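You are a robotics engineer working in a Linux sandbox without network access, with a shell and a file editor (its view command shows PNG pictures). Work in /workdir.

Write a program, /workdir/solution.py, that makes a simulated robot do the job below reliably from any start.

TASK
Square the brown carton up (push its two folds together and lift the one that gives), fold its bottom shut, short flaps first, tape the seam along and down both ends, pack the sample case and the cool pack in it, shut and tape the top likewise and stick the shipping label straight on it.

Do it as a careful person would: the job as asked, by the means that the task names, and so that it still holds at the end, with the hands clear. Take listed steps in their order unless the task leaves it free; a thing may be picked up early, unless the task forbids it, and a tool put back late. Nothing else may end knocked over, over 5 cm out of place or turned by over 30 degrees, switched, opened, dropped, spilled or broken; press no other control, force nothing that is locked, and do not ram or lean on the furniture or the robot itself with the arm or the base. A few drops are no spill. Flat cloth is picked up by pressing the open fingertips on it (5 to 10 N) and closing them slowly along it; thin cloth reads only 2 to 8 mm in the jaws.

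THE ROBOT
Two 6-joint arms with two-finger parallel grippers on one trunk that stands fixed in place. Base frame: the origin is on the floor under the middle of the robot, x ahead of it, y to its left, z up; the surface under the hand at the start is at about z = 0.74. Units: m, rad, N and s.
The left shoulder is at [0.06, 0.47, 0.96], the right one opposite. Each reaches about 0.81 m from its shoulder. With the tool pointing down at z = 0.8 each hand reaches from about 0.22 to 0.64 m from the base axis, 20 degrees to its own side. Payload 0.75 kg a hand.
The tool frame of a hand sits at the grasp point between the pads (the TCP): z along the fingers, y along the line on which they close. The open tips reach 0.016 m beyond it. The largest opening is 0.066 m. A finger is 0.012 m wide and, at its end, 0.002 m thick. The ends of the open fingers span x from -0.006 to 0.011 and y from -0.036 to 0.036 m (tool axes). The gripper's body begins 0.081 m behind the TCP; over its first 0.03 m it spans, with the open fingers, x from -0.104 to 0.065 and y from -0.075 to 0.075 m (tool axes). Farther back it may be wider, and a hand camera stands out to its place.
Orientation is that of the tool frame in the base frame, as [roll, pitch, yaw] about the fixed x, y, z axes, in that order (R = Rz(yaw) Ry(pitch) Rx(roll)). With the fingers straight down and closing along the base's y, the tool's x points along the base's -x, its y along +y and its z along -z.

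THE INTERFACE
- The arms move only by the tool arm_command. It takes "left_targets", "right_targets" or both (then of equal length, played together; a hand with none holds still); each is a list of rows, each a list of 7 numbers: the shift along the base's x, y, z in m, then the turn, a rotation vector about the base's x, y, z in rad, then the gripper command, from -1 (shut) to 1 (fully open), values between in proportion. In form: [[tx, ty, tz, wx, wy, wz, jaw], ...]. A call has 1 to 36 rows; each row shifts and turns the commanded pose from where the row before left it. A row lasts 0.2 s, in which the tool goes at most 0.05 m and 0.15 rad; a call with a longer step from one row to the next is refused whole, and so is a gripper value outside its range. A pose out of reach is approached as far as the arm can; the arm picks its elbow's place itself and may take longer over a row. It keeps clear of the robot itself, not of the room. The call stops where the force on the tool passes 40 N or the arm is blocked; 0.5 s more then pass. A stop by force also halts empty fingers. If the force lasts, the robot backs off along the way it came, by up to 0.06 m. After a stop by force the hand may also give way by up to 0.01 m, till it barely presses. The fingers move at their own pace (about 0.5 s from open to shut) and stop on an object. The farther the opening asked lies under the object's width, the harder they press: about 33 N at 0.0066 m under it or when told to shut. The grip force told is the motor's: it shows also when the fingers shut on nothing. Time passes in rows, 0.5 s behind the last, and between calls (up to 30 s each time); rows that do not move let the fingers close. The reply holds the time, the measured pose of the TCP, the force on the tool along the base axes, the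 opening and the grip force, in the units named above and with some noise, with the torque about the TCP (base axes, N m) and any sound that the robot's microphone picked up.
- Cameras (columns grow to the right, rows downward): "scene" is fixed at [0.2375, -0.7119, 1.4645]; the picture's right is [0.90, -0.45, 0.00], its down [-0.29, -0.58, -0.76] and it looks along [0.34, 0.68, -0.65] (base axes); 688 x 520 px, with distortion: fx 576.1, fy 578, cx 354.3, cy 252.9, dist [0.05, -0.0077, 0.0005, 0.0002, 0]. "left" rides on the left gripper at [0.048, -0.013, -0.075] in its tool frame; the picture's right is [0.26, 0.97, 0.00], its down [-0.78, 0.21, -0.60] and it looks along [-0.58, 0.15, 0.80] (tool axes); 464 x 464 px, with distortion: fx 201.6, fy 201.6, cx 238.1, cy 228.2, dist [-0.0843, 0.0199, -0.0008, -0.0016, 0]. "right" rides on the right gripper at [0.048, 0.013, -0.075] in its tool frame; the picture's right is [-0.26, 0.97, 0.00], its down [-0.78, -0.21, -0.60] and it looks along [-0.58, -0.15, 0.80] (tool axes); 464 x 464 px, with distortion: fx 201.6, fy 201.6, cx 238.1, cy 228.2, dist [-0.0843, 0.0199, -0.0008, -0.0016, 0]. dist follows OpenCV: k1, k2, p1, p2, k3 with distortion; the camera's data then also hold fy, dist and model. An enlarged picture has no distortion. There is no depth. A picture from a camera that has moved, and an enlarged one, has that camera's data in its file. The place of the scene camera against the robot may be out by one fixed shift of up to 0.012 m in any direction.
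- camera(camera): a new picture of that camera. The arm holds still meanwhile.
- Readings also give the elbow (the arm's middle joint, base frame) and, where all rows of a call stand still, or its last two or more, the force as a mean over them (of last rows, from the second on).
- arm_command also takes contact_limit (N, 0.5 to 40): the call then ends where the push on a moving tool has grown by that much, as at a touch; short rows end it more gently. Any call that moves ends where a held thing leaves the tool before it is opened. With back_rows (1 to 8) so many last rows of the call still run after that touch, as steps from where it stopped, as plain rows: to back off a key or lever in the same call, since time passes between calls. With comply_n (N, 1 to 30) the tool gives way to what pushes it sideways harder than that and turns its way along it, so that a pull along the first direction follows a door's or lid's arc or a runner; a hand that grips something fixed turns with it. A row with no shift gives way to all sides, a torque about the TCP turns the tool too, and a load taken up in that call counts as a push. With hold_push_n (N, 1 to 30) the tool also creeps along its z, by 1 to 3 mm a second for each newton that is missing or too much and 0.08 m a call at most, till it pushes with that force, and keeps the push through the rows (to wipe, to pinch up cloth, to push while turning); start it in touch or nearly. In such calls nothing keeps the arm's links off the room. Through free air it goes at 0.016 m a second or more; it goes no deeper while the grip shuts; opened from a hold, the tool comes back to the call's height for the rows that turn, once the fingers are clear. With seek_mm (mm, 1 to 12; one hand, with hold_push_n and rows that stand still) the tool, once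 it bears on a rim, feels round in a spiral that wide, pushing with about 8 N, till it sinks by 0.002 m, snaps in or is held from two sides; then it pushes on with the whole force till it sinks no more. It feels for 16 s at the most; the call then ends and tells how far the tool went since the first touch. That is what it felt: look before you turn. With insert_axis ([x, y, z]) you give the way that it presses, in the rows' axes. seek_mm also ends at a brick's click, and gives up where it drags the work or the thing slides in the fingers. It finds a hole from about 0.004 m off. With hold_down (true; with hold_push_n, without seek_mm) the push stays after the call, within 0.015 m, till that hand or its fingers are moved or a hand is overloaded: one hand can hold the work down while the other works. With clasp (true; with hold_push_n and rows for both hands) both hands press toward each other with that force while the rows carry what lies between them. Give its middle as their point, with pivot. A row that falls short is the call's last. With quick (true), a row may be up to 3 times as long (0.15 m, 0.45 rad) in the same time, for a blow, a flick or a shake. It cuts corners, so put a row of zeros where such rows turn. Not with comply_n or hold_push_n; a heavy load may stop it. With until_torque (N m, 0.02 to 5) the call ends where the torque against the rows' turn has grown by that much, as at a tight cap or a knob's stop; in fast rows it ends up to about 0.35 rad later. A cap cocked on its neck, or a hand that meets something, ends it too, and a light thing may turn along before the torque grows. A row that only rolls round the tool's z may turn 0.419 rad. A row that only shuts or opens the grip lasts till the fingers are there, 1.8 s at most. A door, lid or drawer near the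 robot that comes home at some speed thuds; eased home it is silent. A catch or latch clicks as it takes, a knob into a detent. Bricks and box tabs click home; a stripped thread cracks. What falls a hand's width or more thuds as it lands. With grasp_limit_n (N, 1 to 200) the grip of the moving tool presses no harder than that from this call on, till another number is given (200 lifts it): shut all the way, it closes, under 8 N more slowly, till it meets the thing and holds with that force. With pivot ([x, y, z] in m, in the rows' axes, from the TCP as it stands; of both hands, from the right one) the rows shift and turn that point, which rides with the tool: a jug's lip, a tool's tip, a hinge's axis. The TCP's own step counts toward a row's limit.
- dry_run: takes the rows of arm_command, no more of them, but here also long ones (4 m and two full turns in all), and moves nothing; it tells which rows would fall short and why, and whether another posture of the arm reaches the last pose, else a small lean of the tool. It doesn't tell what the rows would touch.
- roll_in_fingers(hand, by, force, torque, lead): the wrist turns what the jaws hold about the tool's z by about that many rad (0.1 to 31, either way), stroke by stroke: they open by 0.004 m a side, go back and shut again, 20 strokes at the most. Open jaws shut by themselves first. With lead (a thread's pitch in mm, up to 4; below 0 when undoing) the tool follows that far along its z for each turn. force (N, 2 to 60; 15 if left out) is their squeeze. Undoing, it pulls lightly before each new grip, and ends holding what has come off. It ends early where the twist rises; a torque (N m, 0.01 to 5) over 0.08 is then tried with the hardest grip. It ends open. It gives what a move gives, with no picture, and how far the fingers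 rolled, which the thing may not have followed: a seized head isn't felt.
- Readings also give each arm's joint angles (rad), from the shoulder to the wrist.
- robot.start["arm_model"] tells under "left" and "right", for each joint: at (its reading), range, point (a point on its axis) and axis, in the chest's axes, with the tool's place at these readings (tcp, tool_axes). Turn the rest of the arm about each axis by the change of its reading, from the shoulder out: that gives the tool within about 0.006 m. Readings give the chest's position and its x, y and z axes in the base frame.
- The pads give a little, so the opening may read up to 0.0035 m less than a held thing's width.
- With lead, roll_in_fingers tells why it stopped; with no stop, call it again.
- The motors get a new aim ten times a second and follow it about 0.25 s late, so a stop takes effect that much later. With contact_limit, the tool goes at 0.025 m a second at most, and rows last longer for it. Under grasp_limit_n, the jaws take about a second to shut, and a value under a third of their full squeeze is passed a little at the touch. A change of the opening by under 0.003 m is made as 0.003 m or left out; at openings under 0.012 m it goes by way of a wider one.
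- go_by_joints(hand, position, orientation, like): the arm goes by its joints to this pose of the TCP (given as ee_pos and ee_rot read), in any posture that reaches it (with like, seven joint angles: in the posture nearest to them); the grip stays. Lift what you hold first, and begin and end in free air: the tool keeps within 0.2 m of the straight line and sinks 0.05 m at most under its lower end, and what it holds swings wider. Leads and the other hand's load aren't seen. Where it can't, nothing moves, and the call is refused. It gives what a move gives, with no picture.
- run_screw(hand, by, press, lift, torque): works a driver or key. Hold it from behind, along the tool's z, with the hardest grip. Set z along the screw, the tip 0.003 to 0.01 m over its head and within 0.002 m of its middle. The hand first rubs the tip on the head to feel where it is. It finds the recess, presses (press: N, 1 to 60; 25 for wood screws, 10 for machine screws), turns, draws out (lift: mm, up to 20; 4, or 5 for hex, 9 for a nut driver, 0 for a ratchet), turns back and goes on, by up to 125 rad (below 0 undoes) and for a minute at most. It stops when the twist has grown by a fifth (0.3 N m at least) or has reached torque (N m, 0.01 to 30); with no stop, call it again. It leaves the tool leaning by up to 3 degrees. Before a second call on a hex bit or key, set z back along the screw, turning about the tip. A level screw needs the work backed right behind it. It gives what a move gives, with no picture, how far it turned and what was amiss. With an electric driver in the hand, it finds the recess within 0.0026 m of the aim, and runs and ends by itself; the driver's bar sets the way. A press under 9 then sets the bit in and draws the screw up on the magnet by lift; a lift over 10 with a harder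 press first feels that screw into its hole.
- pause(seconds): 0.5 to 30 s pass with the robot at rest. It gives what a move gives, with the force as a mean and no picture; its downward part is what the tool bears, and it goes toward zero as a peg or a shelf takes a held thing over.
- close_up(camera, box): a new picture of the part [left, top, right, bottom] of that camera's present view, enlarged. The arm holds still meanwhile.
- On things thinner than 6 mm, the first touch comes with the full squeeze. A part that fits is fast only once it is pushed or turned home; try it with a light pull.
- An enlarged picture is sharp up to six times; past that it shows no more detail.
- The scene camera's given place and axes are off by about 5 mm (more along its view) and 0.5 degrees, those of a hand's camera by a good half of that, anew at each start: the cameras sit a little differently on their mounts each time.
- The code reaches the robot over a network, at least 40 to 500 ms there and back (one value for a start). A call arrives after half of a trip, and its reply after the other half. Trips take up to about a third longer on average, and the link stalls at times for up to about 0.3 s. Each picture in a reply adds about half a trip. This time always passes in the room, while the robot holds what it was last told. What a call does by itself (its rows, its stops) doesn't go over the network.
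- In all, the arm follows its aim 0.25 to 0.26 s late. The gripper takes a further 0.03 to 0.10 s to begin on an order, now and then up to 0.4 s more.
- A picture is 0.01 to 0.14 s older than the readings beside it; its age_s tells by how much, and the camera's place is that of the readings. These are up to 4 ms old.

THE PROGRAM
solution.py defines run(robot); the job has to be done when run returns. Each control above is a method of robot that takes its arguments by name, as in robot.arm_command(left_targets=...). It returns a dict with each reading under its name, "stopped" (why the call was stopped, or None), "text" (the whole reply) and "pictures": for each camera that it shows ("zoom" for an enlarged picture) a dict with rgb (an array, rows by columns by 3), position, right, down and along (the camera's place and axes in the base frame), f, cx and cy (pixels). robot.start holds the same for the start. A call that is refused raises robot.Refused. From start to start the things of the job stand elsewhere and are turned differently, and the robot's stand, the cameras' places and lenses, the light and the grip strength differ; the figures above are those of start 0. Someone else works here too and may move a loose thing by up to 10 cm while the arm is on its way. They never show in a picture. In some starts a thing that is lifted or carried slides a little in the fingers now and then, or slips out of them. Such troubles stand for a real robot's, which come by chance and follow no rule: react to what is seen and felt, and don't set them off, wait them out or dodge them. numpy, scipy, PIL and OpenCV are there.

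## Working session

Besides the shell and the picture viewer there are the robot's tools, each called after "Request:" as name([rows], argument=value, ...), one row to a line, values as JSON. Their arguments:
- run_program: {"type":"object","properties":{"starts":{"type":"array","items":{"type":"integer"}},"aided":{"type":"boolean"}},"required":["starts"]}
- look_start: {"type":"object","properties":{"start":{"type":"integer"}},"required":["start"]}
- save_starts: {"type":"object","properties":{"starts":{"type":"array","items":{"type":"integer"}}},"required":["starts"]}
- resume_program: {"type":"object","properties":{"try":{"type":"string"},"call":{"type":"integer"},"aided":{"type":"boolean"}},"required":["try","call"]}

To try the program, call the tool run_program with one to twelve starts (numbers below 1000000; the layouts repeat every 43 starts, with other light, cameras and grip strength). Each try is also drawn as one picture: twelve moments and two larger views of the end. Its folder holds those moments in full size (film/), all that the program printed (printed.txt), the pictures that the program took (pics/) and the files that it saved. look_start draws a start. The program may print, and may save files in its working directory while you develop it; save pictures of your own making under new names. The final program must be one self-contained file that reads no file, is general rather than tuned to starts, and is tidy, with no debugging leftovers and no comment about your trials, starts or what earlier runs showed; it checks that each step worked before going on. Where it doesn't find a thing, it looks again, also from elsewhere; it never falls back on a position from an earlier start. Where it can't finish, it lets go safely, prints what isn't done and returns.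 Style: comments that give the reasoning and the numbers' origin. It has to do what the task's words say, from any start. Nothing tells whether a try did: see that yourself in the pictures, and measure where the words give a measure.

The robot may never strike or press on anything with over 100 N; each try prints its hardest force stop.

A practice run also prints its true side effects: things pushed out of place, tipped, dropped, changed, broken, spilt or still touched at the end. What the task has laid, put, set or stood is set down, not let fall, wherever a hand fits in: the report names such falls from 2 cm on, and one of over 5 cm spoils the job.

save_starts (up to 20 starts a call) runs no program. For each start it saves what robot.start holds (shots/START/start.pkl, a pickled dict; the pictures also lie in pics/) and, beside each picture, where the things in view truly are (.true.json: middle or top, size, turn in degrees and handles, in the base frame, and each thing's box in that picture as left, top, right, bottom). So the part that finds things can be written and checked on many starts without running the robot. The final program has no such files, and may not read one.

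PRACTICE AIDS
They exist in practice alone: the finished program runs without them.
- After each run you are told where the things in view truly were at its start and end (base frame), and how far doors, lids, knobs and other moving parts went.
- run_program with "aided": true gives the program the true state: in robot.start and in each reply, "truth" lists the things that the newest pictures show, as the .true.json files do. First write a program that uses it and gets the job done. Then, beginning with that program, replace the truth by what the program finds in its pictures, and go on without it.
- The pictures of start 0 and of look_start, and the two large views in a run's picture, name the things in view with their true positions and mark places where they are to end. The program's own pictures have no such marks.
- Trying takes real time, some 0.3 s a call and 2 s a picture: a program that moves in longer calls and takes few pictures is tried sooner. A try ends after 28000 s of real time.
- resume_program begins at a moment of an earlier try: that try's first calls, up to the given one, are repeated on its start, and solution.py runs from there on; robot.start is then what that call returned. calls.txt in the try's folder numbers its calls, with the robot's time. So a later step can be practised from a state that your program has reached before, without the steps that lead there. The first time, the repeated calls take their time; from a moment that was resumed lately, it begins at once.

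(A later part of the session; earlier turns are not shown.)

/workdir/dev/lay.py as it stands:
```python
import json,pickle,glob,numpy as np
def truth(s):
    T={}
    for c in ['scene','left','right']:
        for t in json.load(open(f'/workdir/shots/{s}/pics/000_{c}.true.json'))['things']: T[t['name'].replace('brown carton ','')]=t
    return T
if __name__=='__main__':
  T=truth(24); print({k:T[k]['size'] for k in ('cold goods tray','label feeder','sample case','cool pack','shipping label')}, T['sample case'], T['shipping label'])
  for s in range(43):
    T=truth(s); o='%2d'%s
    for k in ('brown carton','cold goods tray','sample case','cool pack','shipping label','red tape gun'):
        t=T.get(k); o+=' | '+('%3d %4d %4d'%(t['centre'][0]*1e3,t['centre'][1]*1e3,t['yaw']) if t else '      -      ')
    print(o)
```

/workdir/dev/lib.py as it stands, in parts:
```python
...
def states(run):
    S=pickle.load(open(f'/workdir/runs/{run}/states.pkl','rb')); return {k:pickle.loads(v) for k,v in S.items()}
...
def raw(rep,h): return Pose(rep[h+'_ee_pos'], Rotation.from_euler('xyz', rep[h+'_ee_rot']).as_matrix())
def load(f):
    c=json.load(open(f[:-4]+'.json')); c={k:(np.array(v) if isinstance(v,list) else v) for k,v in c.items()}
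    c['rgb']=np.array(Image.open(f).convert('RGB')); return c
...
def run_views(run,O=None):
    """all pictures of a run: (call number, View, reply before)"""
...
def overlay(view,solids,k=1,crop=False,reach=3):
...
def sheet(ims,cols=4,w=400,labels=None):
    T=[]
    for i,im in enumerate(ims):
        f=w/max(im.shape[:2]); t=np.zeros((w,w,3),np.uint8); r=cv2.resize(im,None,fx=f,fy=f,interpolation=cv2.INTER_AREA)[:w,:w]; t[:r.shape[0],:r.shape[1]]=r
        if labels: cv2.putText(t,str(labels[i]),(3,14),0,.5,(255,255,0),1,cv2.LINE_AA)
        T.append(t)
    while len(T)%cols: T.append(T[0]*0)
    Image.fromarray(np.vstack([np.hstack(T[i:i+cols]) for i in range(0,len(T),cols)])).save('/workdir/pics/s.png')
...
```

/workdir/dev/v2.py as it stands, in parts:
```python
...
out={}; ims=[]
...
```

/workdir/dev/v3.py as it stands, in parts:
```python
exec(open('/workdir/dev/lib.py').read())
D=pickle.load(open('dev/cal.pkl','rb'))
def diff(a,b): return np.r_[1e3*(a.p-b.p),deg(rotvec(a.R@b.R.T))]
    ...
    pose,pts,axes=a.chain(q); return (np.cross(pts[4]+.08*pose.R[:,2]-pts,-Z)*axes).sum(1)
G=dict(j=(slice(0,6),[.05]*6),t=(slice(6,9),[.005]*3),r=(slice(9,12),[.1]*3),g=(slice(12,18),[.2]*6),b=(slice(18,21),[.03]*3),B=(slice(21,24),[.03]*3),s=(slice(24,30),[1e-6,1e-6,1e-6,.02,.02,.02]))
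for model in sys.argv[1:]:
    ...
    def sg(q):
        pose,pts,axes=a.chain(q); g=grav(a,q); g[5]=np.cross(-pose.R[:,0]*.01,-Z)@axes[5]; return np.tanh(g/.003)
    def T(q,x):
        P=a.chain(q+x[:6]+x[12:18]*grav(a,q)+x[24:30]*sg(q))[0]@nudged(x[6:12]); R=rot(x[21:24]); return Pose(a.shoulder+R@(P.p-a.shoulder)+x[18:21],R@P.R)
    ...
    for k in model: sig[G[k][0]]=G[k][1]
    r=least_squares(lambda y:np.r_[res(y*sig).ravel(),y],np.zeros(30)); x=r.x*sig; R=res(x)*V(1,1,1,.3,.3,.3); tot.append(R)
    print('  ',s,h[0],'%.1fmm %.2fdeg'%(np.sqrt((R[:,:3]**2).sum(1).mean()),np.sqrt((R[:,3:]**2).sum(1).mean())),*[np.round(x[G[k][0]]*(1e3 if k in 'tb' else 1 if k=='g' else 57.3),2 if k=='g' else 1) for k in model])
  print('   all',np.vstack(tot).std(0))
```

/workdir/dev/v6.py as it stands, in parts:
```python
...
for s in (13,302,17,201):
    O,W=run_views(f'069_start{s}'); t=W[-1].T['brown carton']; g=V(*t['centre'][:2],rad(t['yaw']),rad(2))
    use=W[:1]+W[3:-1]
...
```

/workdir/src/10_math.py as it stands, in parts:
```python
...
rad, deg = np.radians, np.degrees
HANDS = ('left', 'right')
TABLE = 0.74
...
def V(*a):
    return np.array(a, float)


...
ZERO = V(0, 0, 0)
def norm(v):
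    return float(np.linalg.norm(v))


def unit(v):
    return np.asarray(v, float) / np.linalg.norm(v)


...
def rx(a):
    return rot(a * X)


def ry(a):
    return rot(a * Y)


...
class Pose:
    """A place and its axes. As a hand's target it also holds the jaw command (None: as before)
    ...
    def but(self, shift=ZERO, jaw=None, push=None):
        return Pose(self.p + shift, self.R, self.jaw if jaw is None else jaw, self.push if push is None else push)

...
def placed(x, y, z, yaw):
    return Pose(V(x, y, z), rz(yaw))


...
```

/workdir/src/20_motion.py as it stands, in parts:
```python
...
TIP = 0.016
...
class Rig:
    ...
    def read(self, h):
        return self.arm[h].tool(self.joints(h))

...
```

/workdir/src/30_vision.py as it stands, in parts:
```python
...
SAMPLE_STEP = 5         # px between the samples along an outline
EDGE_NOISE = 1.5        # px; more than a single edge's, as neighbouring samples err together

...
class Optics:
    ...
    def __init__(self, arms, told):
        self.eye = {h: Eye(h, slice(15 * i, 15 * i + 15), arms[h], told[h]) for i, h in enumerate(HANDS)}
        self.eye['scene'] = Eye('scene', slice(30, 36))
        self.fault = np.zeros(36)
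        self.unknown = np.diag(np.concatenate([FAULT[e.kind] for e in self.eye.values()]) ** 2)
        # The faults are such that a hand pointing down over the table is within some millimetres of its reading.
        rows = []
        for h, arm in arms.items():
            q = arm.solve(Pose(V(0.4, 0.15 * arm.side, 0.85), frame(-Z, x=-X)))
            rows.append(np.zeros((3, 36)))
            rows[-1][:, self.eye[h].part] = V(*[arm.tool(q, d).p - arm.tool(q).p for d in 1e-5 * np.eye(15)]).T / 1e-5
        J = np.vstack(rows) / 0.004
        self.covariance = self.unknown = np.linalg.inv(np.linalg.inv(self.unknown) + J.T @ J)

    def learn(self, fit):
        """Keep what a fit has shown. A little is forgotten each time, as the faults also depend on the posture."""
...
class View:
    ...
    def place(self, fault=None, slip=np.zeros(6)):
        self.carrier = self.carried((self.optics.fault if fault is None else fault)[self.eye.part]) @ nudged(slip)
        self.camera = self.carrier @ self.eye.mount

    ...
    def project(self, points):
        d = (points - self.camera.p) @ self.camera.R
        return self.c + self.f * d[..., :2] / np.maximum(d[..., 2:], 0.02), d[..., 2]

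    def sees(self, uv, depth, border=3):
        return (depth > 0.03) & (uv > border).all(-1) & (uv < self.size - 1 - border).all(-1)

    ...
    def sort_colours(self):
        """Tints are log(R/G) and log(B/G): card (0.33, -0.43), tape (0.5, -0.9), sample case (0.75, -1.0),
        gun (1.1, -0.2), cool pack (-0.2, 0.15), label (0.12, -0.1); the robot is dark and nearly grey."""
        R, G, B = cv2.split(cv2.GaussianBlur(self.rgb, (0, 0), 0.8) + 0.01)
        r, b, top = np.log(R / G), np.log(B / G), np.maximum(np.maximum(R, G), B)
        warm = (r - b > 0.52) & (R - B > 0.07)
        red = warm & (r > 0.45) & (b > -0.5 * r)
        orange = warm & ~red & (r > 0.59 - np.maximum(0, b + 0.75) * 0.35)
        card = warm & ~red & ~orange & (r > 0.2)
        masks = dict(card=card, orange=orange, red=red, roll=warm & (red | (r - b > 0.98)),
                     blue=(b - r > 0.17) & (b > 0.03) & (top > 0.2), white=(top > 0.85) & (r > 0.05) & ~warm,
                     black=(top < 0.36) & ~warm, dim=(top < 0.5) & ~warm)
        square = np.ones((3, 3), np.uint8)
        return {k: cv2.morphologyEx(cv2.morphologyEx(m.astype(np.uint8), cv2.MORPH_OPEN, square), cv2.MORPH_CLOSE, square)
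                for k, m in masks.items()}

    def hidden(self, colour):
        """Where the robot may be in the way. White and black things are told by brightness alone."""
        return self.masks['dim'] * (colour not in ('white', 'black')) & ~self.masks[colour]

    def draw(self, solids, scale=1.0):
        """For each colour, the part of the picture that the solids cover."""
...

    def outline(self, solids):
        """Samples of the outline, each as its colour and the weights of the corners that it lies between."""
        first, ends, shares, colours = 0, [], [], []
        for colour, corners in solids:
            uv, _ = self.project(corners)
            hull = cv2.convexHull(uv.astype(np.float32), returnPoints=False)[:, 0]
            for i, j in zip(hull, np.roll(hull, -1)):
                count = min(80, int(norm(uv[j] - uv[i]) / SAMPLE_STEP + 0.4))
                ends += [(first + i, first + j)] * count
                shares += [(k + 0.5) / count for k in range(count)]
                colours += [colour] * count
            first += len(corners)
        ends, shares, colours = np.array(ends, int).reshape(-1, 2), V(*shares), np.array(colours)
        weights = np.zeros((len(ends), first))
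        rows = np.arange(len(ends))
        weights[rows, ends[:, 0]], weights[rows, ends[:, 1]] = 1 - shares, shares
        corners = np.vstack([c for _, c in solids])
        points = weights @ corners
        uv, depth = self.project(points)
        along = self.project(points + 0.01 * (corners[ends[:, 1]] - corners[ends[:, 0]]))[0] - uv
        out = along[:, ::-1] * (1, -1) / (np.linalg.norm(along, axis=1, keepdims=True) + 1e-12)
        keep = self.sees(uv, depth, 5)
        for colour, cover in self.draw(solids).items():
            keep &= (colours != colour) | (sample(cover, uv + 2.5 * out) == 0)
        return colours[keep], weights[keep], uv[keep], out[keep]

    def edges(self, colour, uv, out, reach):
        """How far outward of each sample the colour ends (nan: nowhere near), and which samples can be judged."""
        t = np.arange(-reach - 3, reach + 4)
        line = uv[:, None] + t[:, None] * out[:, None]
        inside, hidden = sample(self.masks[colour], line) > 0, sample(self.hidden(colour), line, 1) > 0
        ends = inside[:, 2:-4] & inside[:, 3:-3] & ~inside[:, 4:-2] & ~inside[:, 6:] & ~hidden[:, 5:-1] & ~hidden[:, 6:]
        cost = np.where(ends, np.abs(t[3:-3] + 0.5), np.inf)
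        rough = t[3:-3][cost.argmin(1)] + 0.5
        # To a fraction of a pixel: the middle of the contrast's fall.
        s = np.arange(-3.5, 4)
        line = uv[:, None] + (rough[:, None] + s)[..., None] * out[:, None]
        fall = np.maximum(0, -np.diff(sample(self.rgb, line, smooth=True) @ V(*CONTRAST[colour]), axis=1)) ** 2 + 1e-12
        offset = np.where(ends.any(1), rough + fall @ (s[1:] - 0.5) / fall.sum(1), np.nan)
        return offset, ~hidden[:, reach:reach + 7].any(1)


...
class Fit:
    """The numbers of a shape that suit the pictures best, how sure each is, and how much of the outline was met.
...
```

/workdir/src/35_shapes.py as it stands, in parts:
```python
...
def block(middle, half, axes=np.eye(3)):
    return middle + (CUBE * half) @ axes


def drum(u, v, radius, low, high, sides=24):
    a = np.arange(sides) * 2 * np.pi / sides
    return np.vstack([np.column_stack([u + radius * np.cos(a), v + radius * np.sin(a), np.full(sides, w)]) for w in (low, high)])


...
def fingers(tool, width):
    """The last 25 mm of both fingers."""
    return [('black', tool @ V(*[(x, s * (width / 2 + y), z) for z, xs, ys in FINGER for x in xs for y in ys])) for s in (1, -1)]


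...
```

View /workdir/pics/s.png

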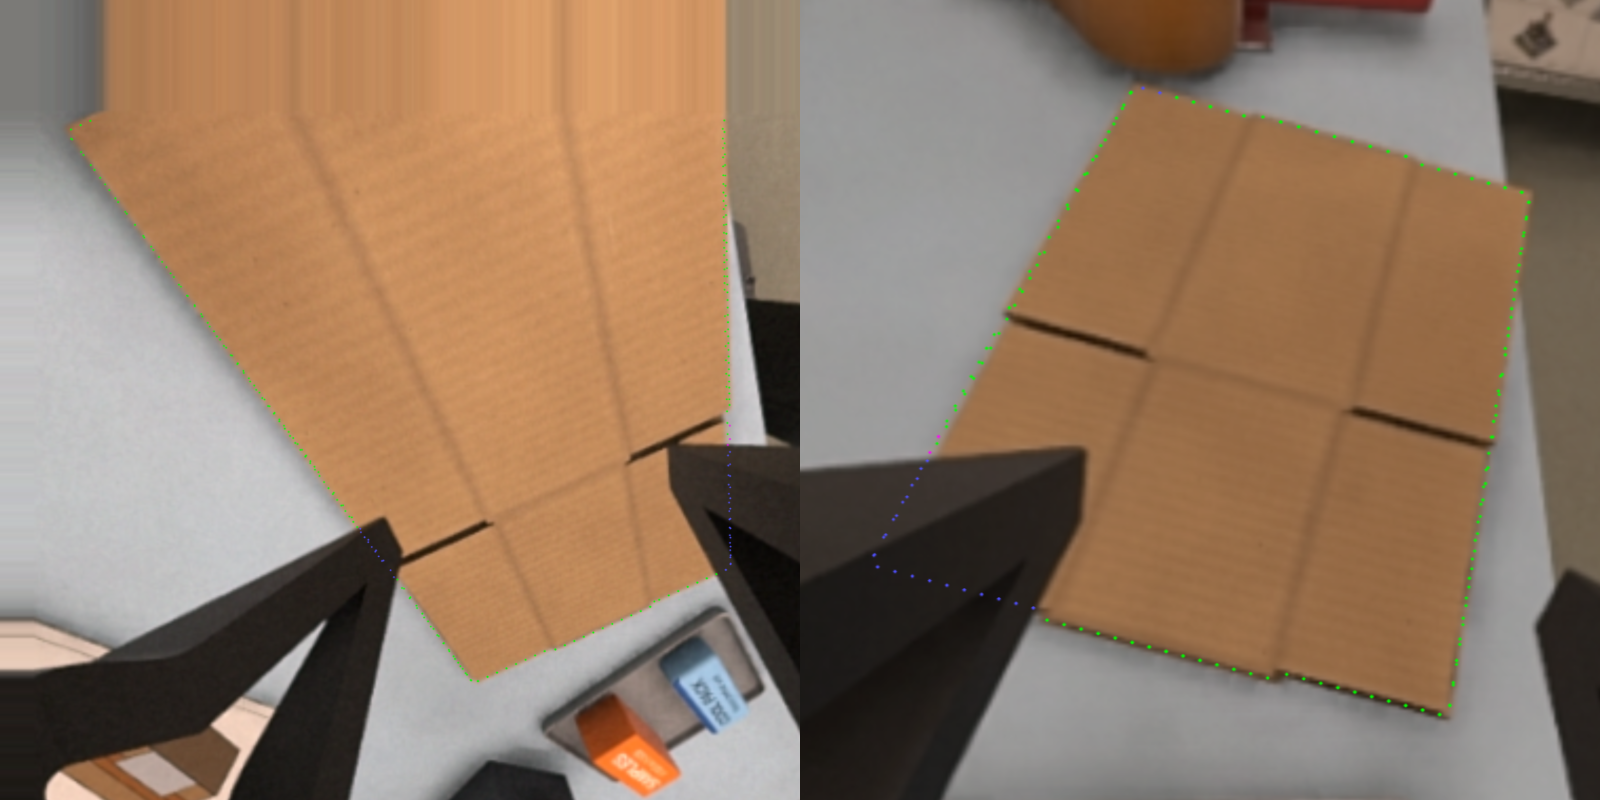

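```bash
cd /workdir; python3 - <<'E'
s=open('src/30_vision.py').read()
a=s.index('    def outline(self, solids):'); b=s.index('    def edges(self')
s=s[:a]+'''    def outline(self, solids):
        """Samples of the outline: their colours, the weights of the corners that they lie between, their places
        in the picture and the way out."""
        corners = np.vstack([c for _, c in solids])
        at, _ = self.project(corners)
        first, hulls, samples = 0, [], []
        for colour, own in solids:
            i = first + cv2.convexHull(at[first:first + len(own)].astype(np.float32), returnPoints=False)[:, 0]
            j = np.roll(i, -1)
            lengths = np.linalg.norm(at[j] - at[i], axis=1)
            normals = (at[j] - at[i])[:, ::-1] * (1, -1) / (lengths[:, None] + 1e-9)
            hulls.append((colour, normals, (normals * at[i]).sum(1)))
            for a, b, normal, count in zip(i, j, normals, np.minimum(80, lengths / SAMPLE_STEP + 0.5).astype(int)):
                samples += [(len(hulls) - 1, a, b, (k + 0.5) / count, *normal) for k in range(count)]
            first += len(own)
        samples = V(*samples).reshape(-1, 6)
        (owner, a, b), share, out = samples[:, :3].astype(int).T, samples[:, 3], samples[:, 4:]
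        colours = np.array([colour for colour, _ in solids])[owner]
        weights = np.eye(first)[a] * (1 - share[:, None]) + np.eye(first)[b] * share[:, None]
        uv, depth = self.project(weights @ corners)
        keep = self.sees(uv, depth, 5)
        for colour, normals, limits in hulls:
            for beyond in (0.1, 3):
                keep &= (colours != colour) | ((uv + beyond * out) @ normals.T > limits).any(1)
        return colours[keep], weights[keep], uv[keep], out[keep]

'''+s[b:]
open('src/30_vision.py','w').write(s)
E
python3 dev/v6.py; python3 dev/v2.py >/dev/null 2>&1; python3 dev/v5.py | cut -c1-220
```

```text
13 [ 2.2 -5.3 -0.2 -0. ] [145.   73.1   3.4   3.6] [0.7 0.5 0.1 0.2]
   rms 0.34 Awall 0.01+-0.16 Aflap -0.02+-0.22 Cwall -0.10+-0.18 Cflap 0.10+-0.18 near -0.09+-0.49 far 0.01+-0.21
302 [1.9 2.4 0.1 0.3] [144.   72.4   3.5   3.8] [0.7 0.5 0.1 0.2]
   rms 0.24 Awall 0.15+-0.33 Aflap -0.06+-0.23 Cwall -0.21+-0.16 Cflap 0.08+-0.14 near -0.02+-0.23 far 0.02+-0.20
17 [ 1.3 -3.  -0.5  0.1] [144.3  72.6   3.6   3.8] [0.6 0.4 0.1 0.2]
   rms 0.27 Awall 0.06+-0.23 Aflap -0.01+-0.22 Cwall -0.17+-0.19 Cflap 0.07+-0.17 near -0.04+-0.33 far -0.00+-0.24
201 [-0.7  1.6  0.2  0.2] [144.3  72.4   3.9   3.9] [0.6 0.4 0.1 0.2]
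   rms 0.24 Awall 0.01+-0.21 Aflap -0.05+-0.31 Cwall -0.23+-0.19 Cflap 0.11+-0.17 near 0.01+-0.22 far 0.00+-0.20
13 k2 search[-5. -0. -2.] 0.5s fit 0.3s share 1.00 err[ 2.7 -6.1 -0.3 -0.4] sd[3.  2.9 0.4 0.3] |l 3.2mm 0.40d |r 4.6mm 0.71d
13 k3 search[-8.  6. -4.] 0.7s fit 0.4s share 1.00 err[ 4.4 -6.4 -0.5 -0.3] sd[3.  2.9 0.4 0.3] |l 3.0mm 0.37d |r 4.2mm 0.64d
13 k4 search[-3. -6. -2.] 1.0s fit 0.5s share 1.00 err[ 3.4 -6.  -0.3 -0.4] sd[2.8 2.7 0.4 0.3] |l 3.1mm 0.47d |r 4.2mm 0.65d
13 k9 search[-8.  1. -2.] 3.2s fit 1.1s share 1.00 err[ 3.5 -6.  -0.3 -0.4] sd[2.7 2.7 0.4 0.2] |l 2.7mm 0.37d |r 4.3mm 0.63d
      [-0.7 -0.2 -0.   1.8  1.2 -1.9] [ 4.6 -2.9 -1.1  1.6  0.5 -0. ] [ 1.6  0.1 -0.1 -4.7 -3.  -2.6] [-8.  -4.3  0.5 -0.3 -0.1 -0.4] [-0.8 -1.4 -0. ]
302 k2 search[-7.  3.  1.] 0.5s fit 0.3s share 1.00 err[3.4 1.9 0.2 0.1] sd[3.  2.8 0.4 0.3] |l 4.0mm 0.47d |r 3.1mm 0.60d
302 k3 search[ 0. -9.  1.] 0.7s fit 0.4s share 1.00 err[3.8 2.5 0.1 0.1] sd[3.  2.8 0.4 0.3] |l 3.5mm 0.52d |r 3.0mm 0.49d
302 k4 search[-2. -2. -0.] 1.0s fit 0.4s share 1.00 err[3.2 2.4 0.2 0.1] sd[2.8 2.7 0.4 0.2] |l 3.4mm 0.47d |r 2.9mm 0.57d
302 k9 search[-2. -6.  1.] 2.7s fit 1.0s share 1.00 err[3.4 2.5 0.1 0.2] sd[2.7 2.6 0.4 0.2] |l 3.6mm 0.49d |r 2.8mm 0.45d
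      [ 0.2 -0.  -0.2 -0.1 -2.4  0.9] [-3.9  3.1  0.3  0.8  1.4 -0.8] [-0.5 -0.2 -0.1  2.  -1.1 -0.5] [-0.6 -1.   0.7  0.2 -0.4 -0.2] [  3.3   1.  -20.3]
17 k2 search[-5. -0. -1.] 0.5s fit 0.3s share 1.00 err[ 4.1 -2.5 -0.5 -0.3] sd[2.9 2.8 0.4 0.3] |l 3.0mm 0.46d |r 4.8mm 0.77d
17 k3 search[-7. -3. -3.] 0.7s fit 0.4s share 1.00 err[ 3.8 -2.  -0.5 -0.3] sd[3.  2.8 0.4 0.3] |l 2.6mm 0.44d |r 5.3mm 0.79d
17 k4 search[-4. -6. -3.] 1.0s fit 0.5s share 1.00 err[ 4.5 -2.7 -0.5 -0.1] sd[2.8 2.7 0.4 0.2] |l 2.5mm 0.39d |r 4.6mm 0.75d
17 k9 search[-2. -8. -3.] 2.8s fit 1.1s share 1.00 err[ 3.6 -3.3 -0.6 -0. ] sd[2.6 2.6 0.4 0.2] |l 2.5mm 0.41d |r 4.6mm 0.79d
      [-0.5 -0.1 -0.3  2.1  0.1 -1.4] [ 2.4  0.8  0.7 -0.6  0.2 -0.5] [ 0.3 -0.1 -0.1  0.3 -3.6 -2.4] [-8.6 -8.6  0.7 -0.4  1.1 -1.8] [ -3.6  -4.7 -14.3]
201 k2 search[-2.  2.  1.] 0.4s fit 0.3s share 1.00 err[ 2.1  2.  -0.   0. ] sd[3.3 3.  0.5 0.3] |l 2.6mm 0.68d |r 2.4mm 0.62d
201 k3 search[ 5.  3. -1.] 0.4s fit 0.2s share 1.00 err[1.4 1.3 0.1 0.1] sd[3.  2.8 0.4 0.3] |l 2.1mm 0.58d |r 2.8mm 0.48d
201 k4 search[ 2. 10. -1.] 0.6s fit 0.3s share 1.00 err[2.3 1.8 0.1 0.1] sd[3.  2.8 0.4 0.3] |l 3.1mm 0.56d |r 3.5mm 0.66d
201 k9 search[ 5.  3. -1.] 1.6s fit 0.8s share 1.00 err[1.1 1.4 0.1 0.2] sd[2.8 2.6 0.4 0.2] |l 2.4mm 0.48d |r 2.3mm 0.48d
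      [ 0.4  0.3  0.1 -1.5 -2.1  6.1] [-4.4  2.7  3.6  0.9 -0.1 -0.7] [ 0.2 -0.  -0.1 -1.   1.5  1. ] [ 3.8  2.2  1.6 -0.5  0.9 -0.5] [-2.3  0.  -9.7]
```

```bash
cd /workdir; sed -i 's/^LENGTH, WIDTH, HEIGHT = .*/LENGTH, WIDTH, HEIGHT = 0.21, 0.145, 0.101       # the carton'"'"'s inside/; s/^FLAP, SLIT = .*/FLAP, SLIT = 0.073, 0.0035/; s/^BOARD = .*/BOARD = 0.0036/' src/35_shapes.py
cat > dev/v2.py <<'E'
exec(open('/workdir/dev/lib.py').read())
out={}; EDGE_NOISE=.5
for s in (13,302,17,201):
    run=f'069_start{s}'; O,W=run_views(run); S=states(run); t=W[-1].T['brown carton']; g=V(*t['centre'][:2],rad(t['yaw']),rad(2))
    Wh={h:[w for w in W[3:] if w.eye.name==h] for h in HANDS}
    for h in HANDS:
        o=np.median([Fit(lambda v:fingers(w.carrier@Pose(v,np.eye(3)),.066),ZERO,[.003]*3,[w],(12,8,5,3,3),True).x for w in Wh[h]],0); O.eye[h].mount=O.eye[h].told.but(shift=-o)
    f=Fit(tube,g,[1e-3,1e-3,.005,1e-4],W[:1]+W[3:],(30,30,20,12,8,5,3,3)); O.learn(f); g=f.x
    keep=SLIP['hand']; SLIP['hand']=np.repeat([.02,rad(4)],3); O.covariance=O.covariance*1e-6
    for h in HANDS:
        for w in Wh[h]: Fit(tube,g,[1e-5]*4,[w],(8,5,3,2,1.5,1,1,1)[:4]+(1,1,1))
        out[s,h]=(np.array([w.q for w in Wh[h]]),[(w.raw.p,w.raw.R,w.carrier.p,w.carrier.R,pickle.loads(pickle.dumps(S[w.n]['arm'][h]['drag']))) for w in Wh[h]])
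    SLIP['hand']=keep
pickle.dump(out,open('dev/cal.pkl','wb'))
E
python3 dev/v2.py; python3 - <<'E'
s=open('/workdir/dev/v3.py').read()
s=s.replace("s=(slice(24,30),[1e-6,1e-6,1e-6,.02,.02,.02]))","s=(slice(24,30),[1e-6,1e-6,1e-6,.02,.02,.02]),d=(slice(30,36),[.01]*6))").replace('30,1e-7','36,1e-7').replace('zeros(30)','zeros(36)').replace('def T(q,x)','def T(q,x,d)').replace('*sg(q))','*sg(q)+x[30:]*d)').replace('T(q,x),','T(q,x,w[4]),')
s=s.replace("    print('  ',s","    if model==sys.argv[-1]: print('  ',s")
open('/workdir/dev/v3.py','w').write(s)
E
python3 dev/v3.py jb jbt jbtr jbtrB jbg jbs jbd jbtrg jbtrd jbsd
```

```text
jb
   all [1.4375 1.454  1.2977 0.2744 0.2852 0.1591]
jbt
   all [1.1926 1.0402 1.0172 0.2644 0.2802 0.1619]
jbtr
   all [1.1979 1.0311 1.0211 0.2094 0.2477 0.1419]
jbtrB
   all [1.1348 0.9594 0.8936 0.1705 0.213  0.1385]
jbg
   all [1.3434 1.2893 1.1332 0.2617 0.2652 0.1726]
jbs
   all [1.4283 1.4049 1.2919 0.265  0.2605 0.1598]
jbd
   all [1.3999 1.3176 1.0576 0.3091 0.2769 0.1523]
jbtrg
   all [1.1062 0.9085 0.9465 0.1808 0.2127 0.1491]
jbtrd
   all [1.1182 0.9597 0.9018 0.2203 0.2252 0.147 ]
jbsd
   13 l 2.5mm 0.55deg [-1.3  0.  -0.3  1.7  1.4 -2. ] [-4.7 -2.7 -1.6] [-0.   0.  -0.  -0.2  0.  -0.3] [ 0.  -0.   0.1  0.1  0.1  0.2]
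   13 r 1.6mm 0.31deg [ 1.8 -0.3  0.8 -4.7 -3.4 -2.8] [-7.3  0.6  0.8] [ 0.  0. -0. -0. -0.  0.] [-0.  -0.1 -0.2 -0.1 -0.1 -0. ]
   302 l 3.0mm 0.50deg [ 0.1 -0.5  0.6  0.1 -2.4  0.8] [-4.  -3.  -0.7] [ 0.  -0.   0.   0.3 -0.3 -0.3] [ 0.1  0.  -0.  -0.2  0.   0.2]
   302 r 1.2mm 0.36deg [-0.9 -0.2 -0.1  2.1 -1.1 -0.7] [-4.7 -2.  -1.9] [-0.   0.  -0.   0.1 -0.  -0. ] [-0.  -0.   0.  -0.1  0.   0. ]
   17 l 1.8mm 0.56deg [-0.9  0.7 -1.3  2.   0.3 -1.2] [-5.1  3.5 -0.6] [ 0.   0.  -0.   0.  -0.1  0.2] [ 0.1 -0.   0.1 -0.1  0.  -0. ]
   17 r 1.9mm 0.31deg [ 0.4 -0.4  0.1  0.3 -3.6 -2.8] [-9.5 -5.9 -0.1] [-0.  -0.   0.   0.2  0.1  0.1] [ 0.1 -0.1 -0.  -0.  -0.   0. ]
   201 l 1.9mm 0.48deg [ 0.4 -1.2  1.9 -1.2 -2.1  6.2] [ 0.6 -4.7 -1.2] [ 0.   0.   0.   0.1  0.1 -0. ] [ 0.1  0.  -0.  -0.1  0.1  0. ]
   201 r 2.6mm 0.33deg [-0.3 -0.8  0.5 -0.7  1.7  0.6] [ 3.8  3.5 -3.6] [-0.  -0.  -0.   0.2  0.  -0.2] [-0.1 -0.  -0.1 -0.  -0.1 -0. ]
   all [1.3806 1.2714 1.0339 0.3084 0.2575 0.1655]
```

```bash
cd /workdir; sed -i 's/^EDGE_NOISE = 1.5 /EDGE_NOISE = 1.0 /' src/30_vision.py; cat >> dev/lib.py <<'E'
def calibrated(s,pin=True):
    O,W=run_views(f'069_start{s}'); t=W[-1].T['brown carton']; g=V(*t['centre'][:2],rad(t['yaw']),rad(2))
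    for h in HANDS:
        o=np.median([Fit(lambda v:fingers(w.carrier@Pose(v,np.eye(3)),.066),ZERO,[.003]*3,[w],(12,8,5,3,3),True).x for w in W if w.eye.name==h],0); O.eye[h].mount=O.eye[h].told.but(shift=-o)
    O.learn(Fit(tube,g,[1e-3,1e-3,.005,1e-4],W[:1]+W[3:],(30,30,20,12,8,5,3,3)))
    for w in W: w.place()
    return O,W
def crop(w,p,half,im=None):
    uv,d=w.project(np.asarray(p)[None]); h=half*w.f[0]/d[0]
    return cv2.resize(cv2.getRectSubPix((w.rgb*175).clip(0,255).astype(np.uint8) if im is None else im,(int(2*h),int(2*h)),tuple(map(float,uv[0]))),(400,400),interpolation=cv2.INTER_CUBIC)
E
cat > dev/v7.py <<'E'
exec(open('/workdir/dev/lib.py').read())
O,W=calibrated(302); T=W[-1].T; ims=[]
for name,half,idx in (('red tape gun',.17,(0,3,12,14,16,19)),('shipping label',.09,(0,4,5,9,10,18)),('cold goods tray',.13,(0,1,5,7,9,17))):
    ims+=[crop(W[i],T[name]['centre'],half) for i in idx]
sheet(ims,6,270)
E
python3 dev/v7.py
```

```text
(no output)
```

View /workdir/pics/s.png

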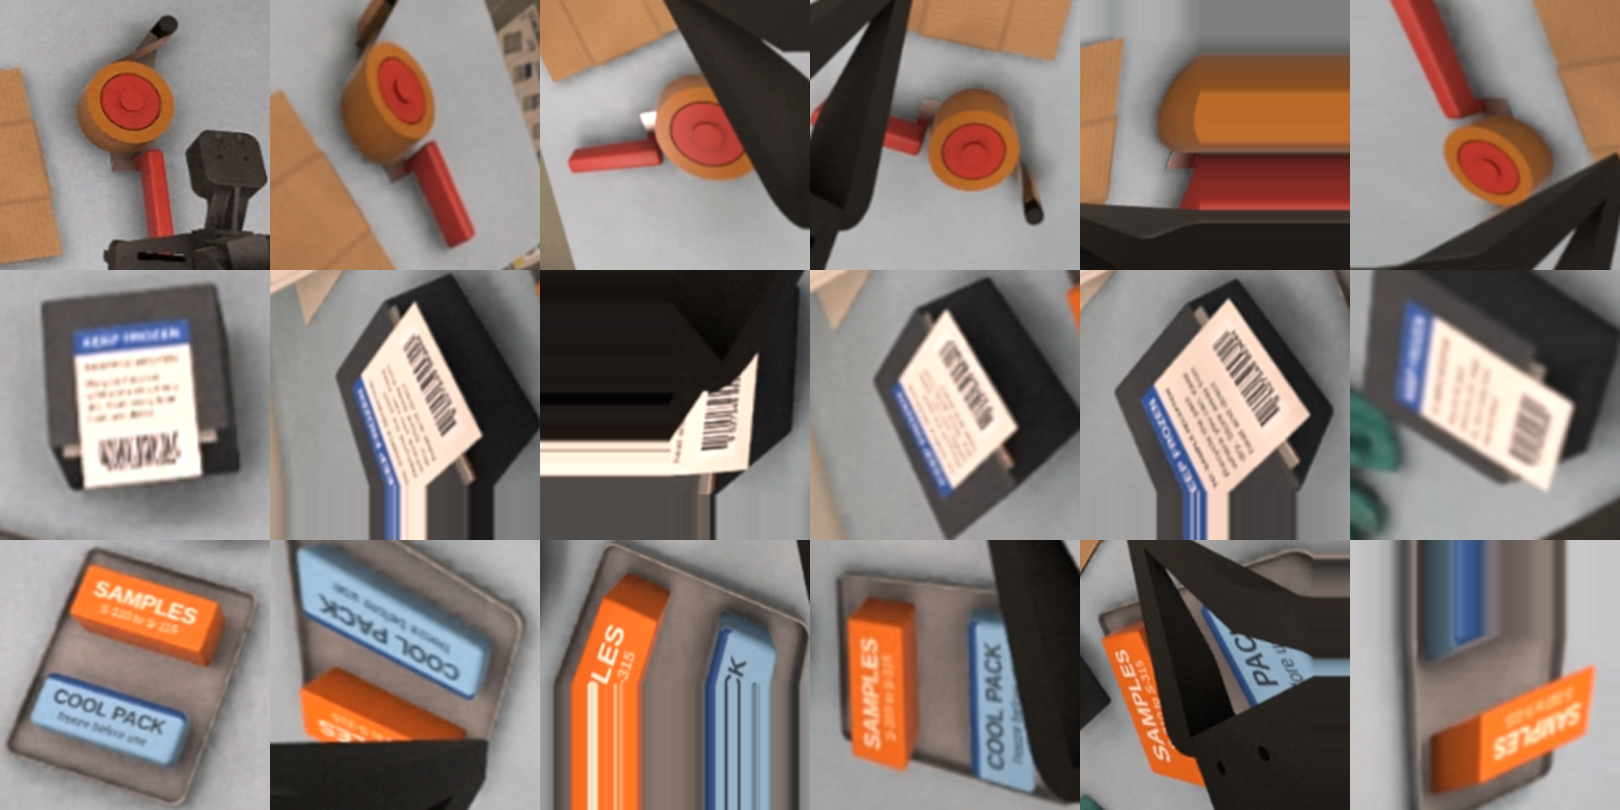

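```bash
cd /workdir; python3 - <<'E'
s=open('src/30_vision.py').read()
a=s.index("        square = np.ones((3, 3), np.uint8)"); b=s.index('    def hidden(')
s=s[:a]+'''        square = np.ones((3, 3), np.uint8)
        for colour, mask in masks.items():
            mask = cv2.morphologyEx(cv2.morphologyEx(mask.astype(np.uint8), cv2.MORPH_OPEN, square), cv2.MORPH_CLOSE, square)
            if colour in ('orange', 'blue', 'white'):       # these have print on them
                cv2.drawContours(mask, cv2.findContours(mask, cv2.RETR_EXTERNAL, cv2.CHAIN_APPROX_SIMPLE)[0], -1, 1, -1)
            masks[colour] = mask
        return masks

'''+s[b:]
open('src/30_vision.py','w').write(s)
E
cat > dev/v8.py <<'E'
exec(open('/workdir/dev/lib.py').read())
def rounded(half,r):
    """box with bevelled edges"""
    return np.vstack([CUBE*(half-r+r*unit(d)) for d in ((1,0,0),(0,1,0),(0,0,1),(1,1,0),(1,0,1),(0,1,1))])
def gun_(v):
    G=placed(v[0],v[1],.769,v[2]); u0,u1,hv,hw,hz,ru,rv,rr,lo,hi,hub,hh=v[3:]
    return [('red',G@block(V((u0+u1)/2,hv,0),((u1-u0)/2,hw,hz))),('red',G@drum(ru,rv,hub,hh-.001,hh)),('roll',G@drum(ru,rv,rr,lo,hi))]
def label_(v):
    G=placed(v[0],v[1],v[3],v[2]); x0,x1,x2,y=v[4:]
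    return [('blue',G@block(V((x1+x2)/2,0,0),((x2-x1)/2,y,1e-4))),('white',G@block(V((x0+x1)/2,0,0),((x1-x0)/2,y,1e-4)))]
def item_(c,z):
    return lambda v:[(c,placed(v[0],v[1],z,v[2])@rounded(v[3:6],v[6]))]
ims=[]
for s in (302,13,17,201):
    O,W=calibrated(s); T=W[-1].T; use=W[:1]+W[1:-1]
    for name,sh,dims,dy in (('red tape gun',gun_,[-.1535,-.025,-.017,.011,.018,.0375,.0085,.053,-.025,.025,.035,.026],0),('shipping label',label_,[.815,-.057,.037,.057,.038],90),
        ('sample case',item_('orange',.771),[.065,.026,.027,.003],0),('cool pack',item_('blue',.761),[.07,.026,.017,.008],0)):
        t=T[name]; g=V(*t['centre'][:2],rad(t['yaw']+dy),*dims)
        f=Fit(sh,g,[.0005,.0005,.005]+[.004]*len(dims),use,(8,5,3,3,3)); print(s,name[-5:],'%.2f'%f.share,np.round((f.x-g)[:3]*V(1e3,1e3,57),1),np.round(1e3*f.x[3:],1))
        if s==302: ims+=[overlay(use[i],sh(f.x),3,True) for i in {'r':(0,16,19),'sh':(0,10,4),'sa':(0,7,9),'c':(0,7,1)}[name[:2] if name[0]=='s' else name[0]]]
sheet(ims,6,270)
E
python3 dev/v8.py
```

```text
302 e gun 0.87 [-0. -0.  0.] [-152.4  -24.8  -17.4    9.    15.    36.1    8.5   52.8  -24.    24.5   35.9   24.2]
302 label 0.85 [ 0.1 -0.   0. ] [814.4 -56.9  40.3  59.3  38.5]
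302  case 0.99 [ 0.1  0.1 -0.2] [64.4 25.4 26.5  2.5]
302  pack 1.00 [ 0.1  0.1 -0.1] [68.2 24.4 17.9  5.3]
13 e gun 0.88 [0.1 0.  0.1] [-150.8  -24.3  -16.7    9.3   14.7   37.6   10.3   52.6  -23.7   25.    35.7   24.5]
13 label 0.87 [-0.   0.1  0.2] [814.6 -58.6  38.9  58.1  38.4]
13  case 0.96 [-0.1  0.1  0.1] [64.4 25.6 26.7  2.6]
13  pack 0.86 [-0.  -0.   0.1] [69.  25.  16.8  6.6]
17 e gun 0.89 [ 0.1 -0.  -0.1] [-149.8  -23.2  -18.2    9.8   14.4   38.3    8.7   53.7  -23.1   24.5   36.1   24.6]
17 label 0.49 [-0.  -0.1  0.2] [815.  -57.3  38.7  57.3  38.5]
17  case 0.94 [ 0.1 -0.1  0.2] [64.3 25.5 27.   2.5]
17  pack 0.96 [-0.  -0.   0.2] [68.9 24.1 16.5  6. ]
201 e gun 0.87 [-0.1  0.   0.1] [-152.9  -26.4  -16.3    9.    15.1   34.9    9.9   52.6  -23.7   24.8   35.9   24.4]
201 label 0.85 [ 0.1 -0.1  0.1] [814.3 -57.1  40.1  59.8  38.5]
201  case 0.95 [ 0.1  0.1 -0. ] [64.3 25.4 26.5  1.8]
201  pack 1.00 [0.1 0.1 0. ] [69.8 25.5 16.2  6.7]
```

View /workdir/pics/s.png

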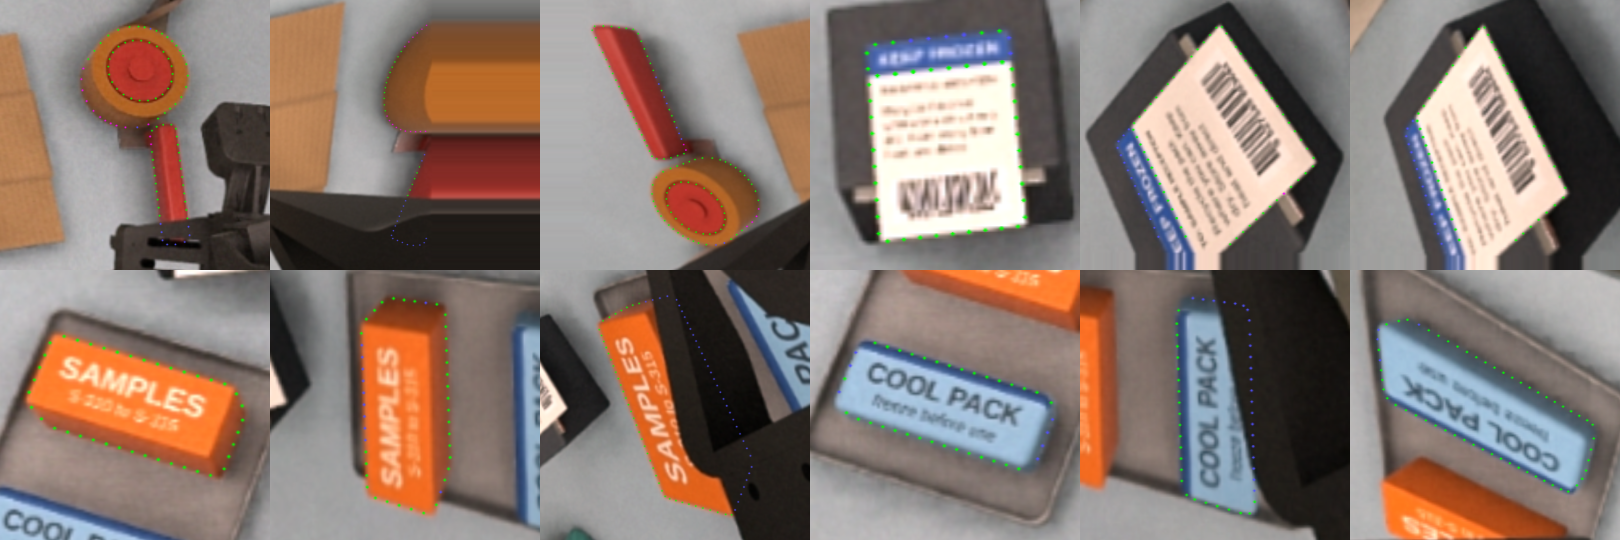

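```bash
cd /workdir; cat > src/35_things.py <<'E'
# ---------------------------------------------------------------- the things
# Sizes in m, measured in pictures of them.

BOARD = 0.0036
LENGTH, WIDTH, HEIGHT = 0.21, 0.145, 0.101      # the carton's inside
FLAP, SLIT = 0.073, 0.0035
NEAR, FAR, LEFT, RIGHT = range(4)               # its walls and flaps, with x along the seam and z out of the upper end
OUTWARD = (-X, X, Y, -Y)
SQUARE = np.pi / 2
CUBE = V(*[(x, y, z) for x in (-1, 1) for y in (-1, 1) for z in (-1, 1)])


def block(middle, half, axes=np.eye(3)):
    return middle + (CUBE * half) @ axes


def drum(u, v, radius, low, high):
    a = np.arange(24) * np.pi / 12
    return np.vstack([np.column_stack([u + radius * np.cos(a), v + radius * np.sin(a), np.full(24, w)]) for w in (low, high)])


def fingers(tool, width):
    """The last 25 mm of both fingers."""
    sections = ((TIP, (-0.0012, 0.0088), 0.002), (TIP - 0.025, (-0.006, 0.0147), 0.0094))
    return [('black', tool @ V(*[(x, s * (width / 2 + y), z) for z, xs, thick in sections for x in xs for y in (0, thick)]))
            for s in (1, -1)]


class Thing:
    """A rigid thing that lies on the table. x holds its place and yaw, and for some things more."""
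    level = TABLE           # the height of its frame
    yaws = rad(np.arange(-180, 180, 20))
    loose = V(0.02, 0.02, 0.15)         # how far x may have changed since it was last seen
    solids, boxes = [], []              # in its own axes: what it looks like, and what the hands must keep out of
    least_share = 0.6

    def __init__(self, name):
        self.name, self.x, self.seen = name, np.zeros(len(self.loose)), False

    def frame(self, x):
        return placed(x[0], x[1], self.level, x[2])

    @property
    def pose(self):
        return self.frame(self.x)

    def put(self, pose):
        self.x = np.r_[pose.p[:2], pose.yaw, self.x[3:]]

    def shape(self, x):
        return self.shape_at(self.frame(x))

    def shape_at(self, pose):
        return [(colour, pose @ corners) for colour, corners in self.solids]

    def bounds(self):
        return [(self.pose @ Pose(V(*middle), np.eye(3)), V(*half)) for middle, half in self.boxes]


class Item(Thing):
    """A box with rounded edges; x also holds the height of what it lies on."""
    yaws = rad(np.arange(-90, 90, 20))
    loose = V(0.02, 0.02, 0.15, 0.002)

    def __init__(self, name, colour, size, radius):
        super().__init__(name)
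        self.half = V(*size) / 2
        self.x[3] = TABLE + 0.004
        bulges = ((1, 0, 0), (0, 1, 0), (0, 0, 1), (1, 1, 0), (1, 0, 1), (0, 1, 1))
        self.solids = [(colour, np.vstack([CUBE * (self.half - 0.0006 - radius + radius * unit(d)) for d in bulges]))]
        self.boxes = [(ZERO, self.half)]

    def frame(self, x):
        return placed(x[0], x[1], x[3] + self.half[2], x[2])


class Gun(Thing):
    """Axes: x from the handle to the roller, y to the blade's side, z along the roller."""
    level = TABLE + 0.029
    roller = V(0.1415, -0.0505, 0)
    solids = [('red', block(V(-0.0885, -0.017, 0), (0.0635, 0.0095, 0.015))),
              ('red', drum(0.037, 0.009, 0.036, 0.0235, 0.0245)), ('roll', drum(0.037, 0.009, 0.053, -0.024, 0.0245))]
    boxes = [((-0.089, -0.017, -0.006), (0.065, 0.012, 0.023)), ((0.027, 0.009, 0), (0.063, 0.054, 0.029)),
             ((0.115, -0.04, 0), (0.04, 0.024, 0.029))]


class Label(Thing):
    """On its feeder. x runs from the end that overhangs to the blue heading."""
    level = TABLE + 0.0746
    solids = [('blue', block(V(0.0485, 0, 0), (0.0095, 0.0385, 1e-4))), ('white', block(V(-0.009, 0, 0), (0.048, 0.0385, 1e-4)))]
    boxes = [((0.026, 0, -0.0375), (0.06, 0.06, 0.0375)), (ZERO, (0.057, 0.038, 0.001))]
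    least_share = 0.5


class Carton(Thing):
    """x also holds the angle between a long and a short wall, and how far the upper and the lower flaps are folded in.
    It lies as a 'tube' on a long wall, stands on the 'legs' of its open flaps, lies on an 'end' or stands 'upright'."""
    yaws = rad(np.arange(-135, -44, 15))
    loose = np.r_[0.02, 0.02, 0.15, rad(0.3), np.full(8, rad(0.2))]
    least_share = 0.7

    def __init__(self, name):
        super().__init__(name)
        self.stance, self.x[3] = 'tube', rad(2)

    def expect(self, stance=None, corner=None, upper=None, lower=None):
        """Angles are given in degrees, as what is expected and by how much that may be off."""
        self.stance, self.x, self.loose = stance or self.stance, self.x.copy(), self.loose.copy()
        for part, angles in ((slice(3, 4), corner), (slice(4, 8), upper), (slice(8, 12), lower)):
            if angles is not None:
                self.x[part], self.loose[part] = rad(angles[0]), rad(angles[1])
        if self.stance != 'tube':
            self.yaws = rad(np.arange(-180, 180, 20))

    def frame(self, x):
        spot = placed(x[0], x[1], TABLE, x[2])
        if self.stance == 'tube':       # here x and y are the middle of the lower wall, and the bottom end faces the robot
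            return spot @ Pose(V(WIDTH / 2 * np.cos(x[3]), 0, BOARD + WIDTH / 2 * np.sin(x[3])), rx(SQUARE))
        if self.stance == 'end':
            return spot @ Pose((LENGTH / 2 + BOARD) * Z, ry(SQUARE))
        return spot.but(shift=(HEIGHT / 2 + (FLAP if self.stance == 'legs' else BOARD / 2)) * Z)

    @property
    def spot(self):
        return placed(self.x[0], self.x[1], TABLE, self.x[2])

    @property
    def rim(self):
        """The middle between the hinges of the upper long flaps."""
        return self.pose.but(shift=HEIGHT / 2 * Z)

    @property
    def upper(self):
        return deg(self.x[4:8])

    def panels(self, x):
        across = V(np.cos(x[3]), np.sin(x[3]), 0)
        walls = [(s * LENGTH / 2 * X, across, WIDTH, s * np.cross(across, Z), HEIGHT / 2 - BOARD) for s in (-1, 1)]
        walls += [(s * WIDTH / 2 * across, X, LENGTH, s * Y, HEIGHT / 2) for s in (1, -1)]
        for (middle, along, length, out, half), *angles in zip(walls, x[4:8], x[8:12]):
            middle = middle + out * BOARD / 2
            yield middle, V(length / 2, BOARD / 2, half), V(along, out, Z)
            for end, a in zip((Z, -Z), angles):
                way, face = end * np.cos(a) - out * np.sin(a), out * np.cos(a) + end * np.sin(a)
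                yield middle + end * half + way * FLAP / 2, V(length / 2 - SLIT, BOARD / 2, FLAP / 2), V(along, face, way)

    def shape(self, x):
        K = self.frame(x)
        return [('card', K @ block(*panel)) for panel in self.panels(x)]

    def bounds(self):
        corners = np.vstack([block(*panel) for panel in self.panels(self.x)])
        low, high = corners.min(0), corners.max(0)
        return [(self.pose @ Pose((low + high) / 2, np.eye(3)), (high - low) / 2)]


E
rm src/35_shapes.py
cat > dev/f1.py <<'E'
exec(open('/workdir/dev/lib.py').read()); exec(open('/workdir/dev/s0.py').read()); exec(open('/workdir/dev/s2.py').read())
def hand_cloud(w):
    P=[(x,s*(w/2+t),z) for s in(-1,1) for z,xs,t in((-.03,(-.012,.02),.018),(-.06,(-.015,.035),.028)) for x in xs]
    P+=[(x,y,-.081) for x in(-.02,.02) for y in(-.075,-.04,0,.04,.075)]+[(0,s*.075,-.111) for s in(-1,1)]
    P+=[(x,s*.025,z) for s in(-1,1) for x,z in((-.104,-.081),(-.06,-.081),(-.104,-.13),(.065,-.065),(.065,-.11))]
    P+=[(x,y,z) for x in(-.03,.03) for y in(-.035,.035) for z in(-.15,-.2)]
    return V(*P)
def gap(P,boxes):
    g=1
    for K,half in boxes:
        d=np.abs((P-K.p)@K.R)-half; g=min(g,(np.linalg.norm(np.maximum(d,0),axis=1)+np.minimum(d.max(1),0)).min())
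    return g
LAY=pickle.load(open('dev/layouts.pkl','rb')) if len(sys.argv)>9 else None
def layout(s):
    T={}
    for k in (s,s+43,s+86,s+129,s+172):
        try: T={**truth(k),**T}
        except FileNotFoundError: pass
    return T
if __name__=='__main__':
    for k in ('brown carton','red tape gun','shipping label','sample case','cool pack'): print(k,[s for s in range(43) if k not in layout(s)])
E
python3 dev/f1.py; ls shots | wc -l
```

```text
brown carton [4, 10]
red tape gun [2, 4, 5, 7, 10, 11, 12, 13, 17, 18, 19, 25, 26, 27, 32, 33, 35, 37, 38, 40, 41, 42]
shipping label []
sample case []
cool pack []
46
```

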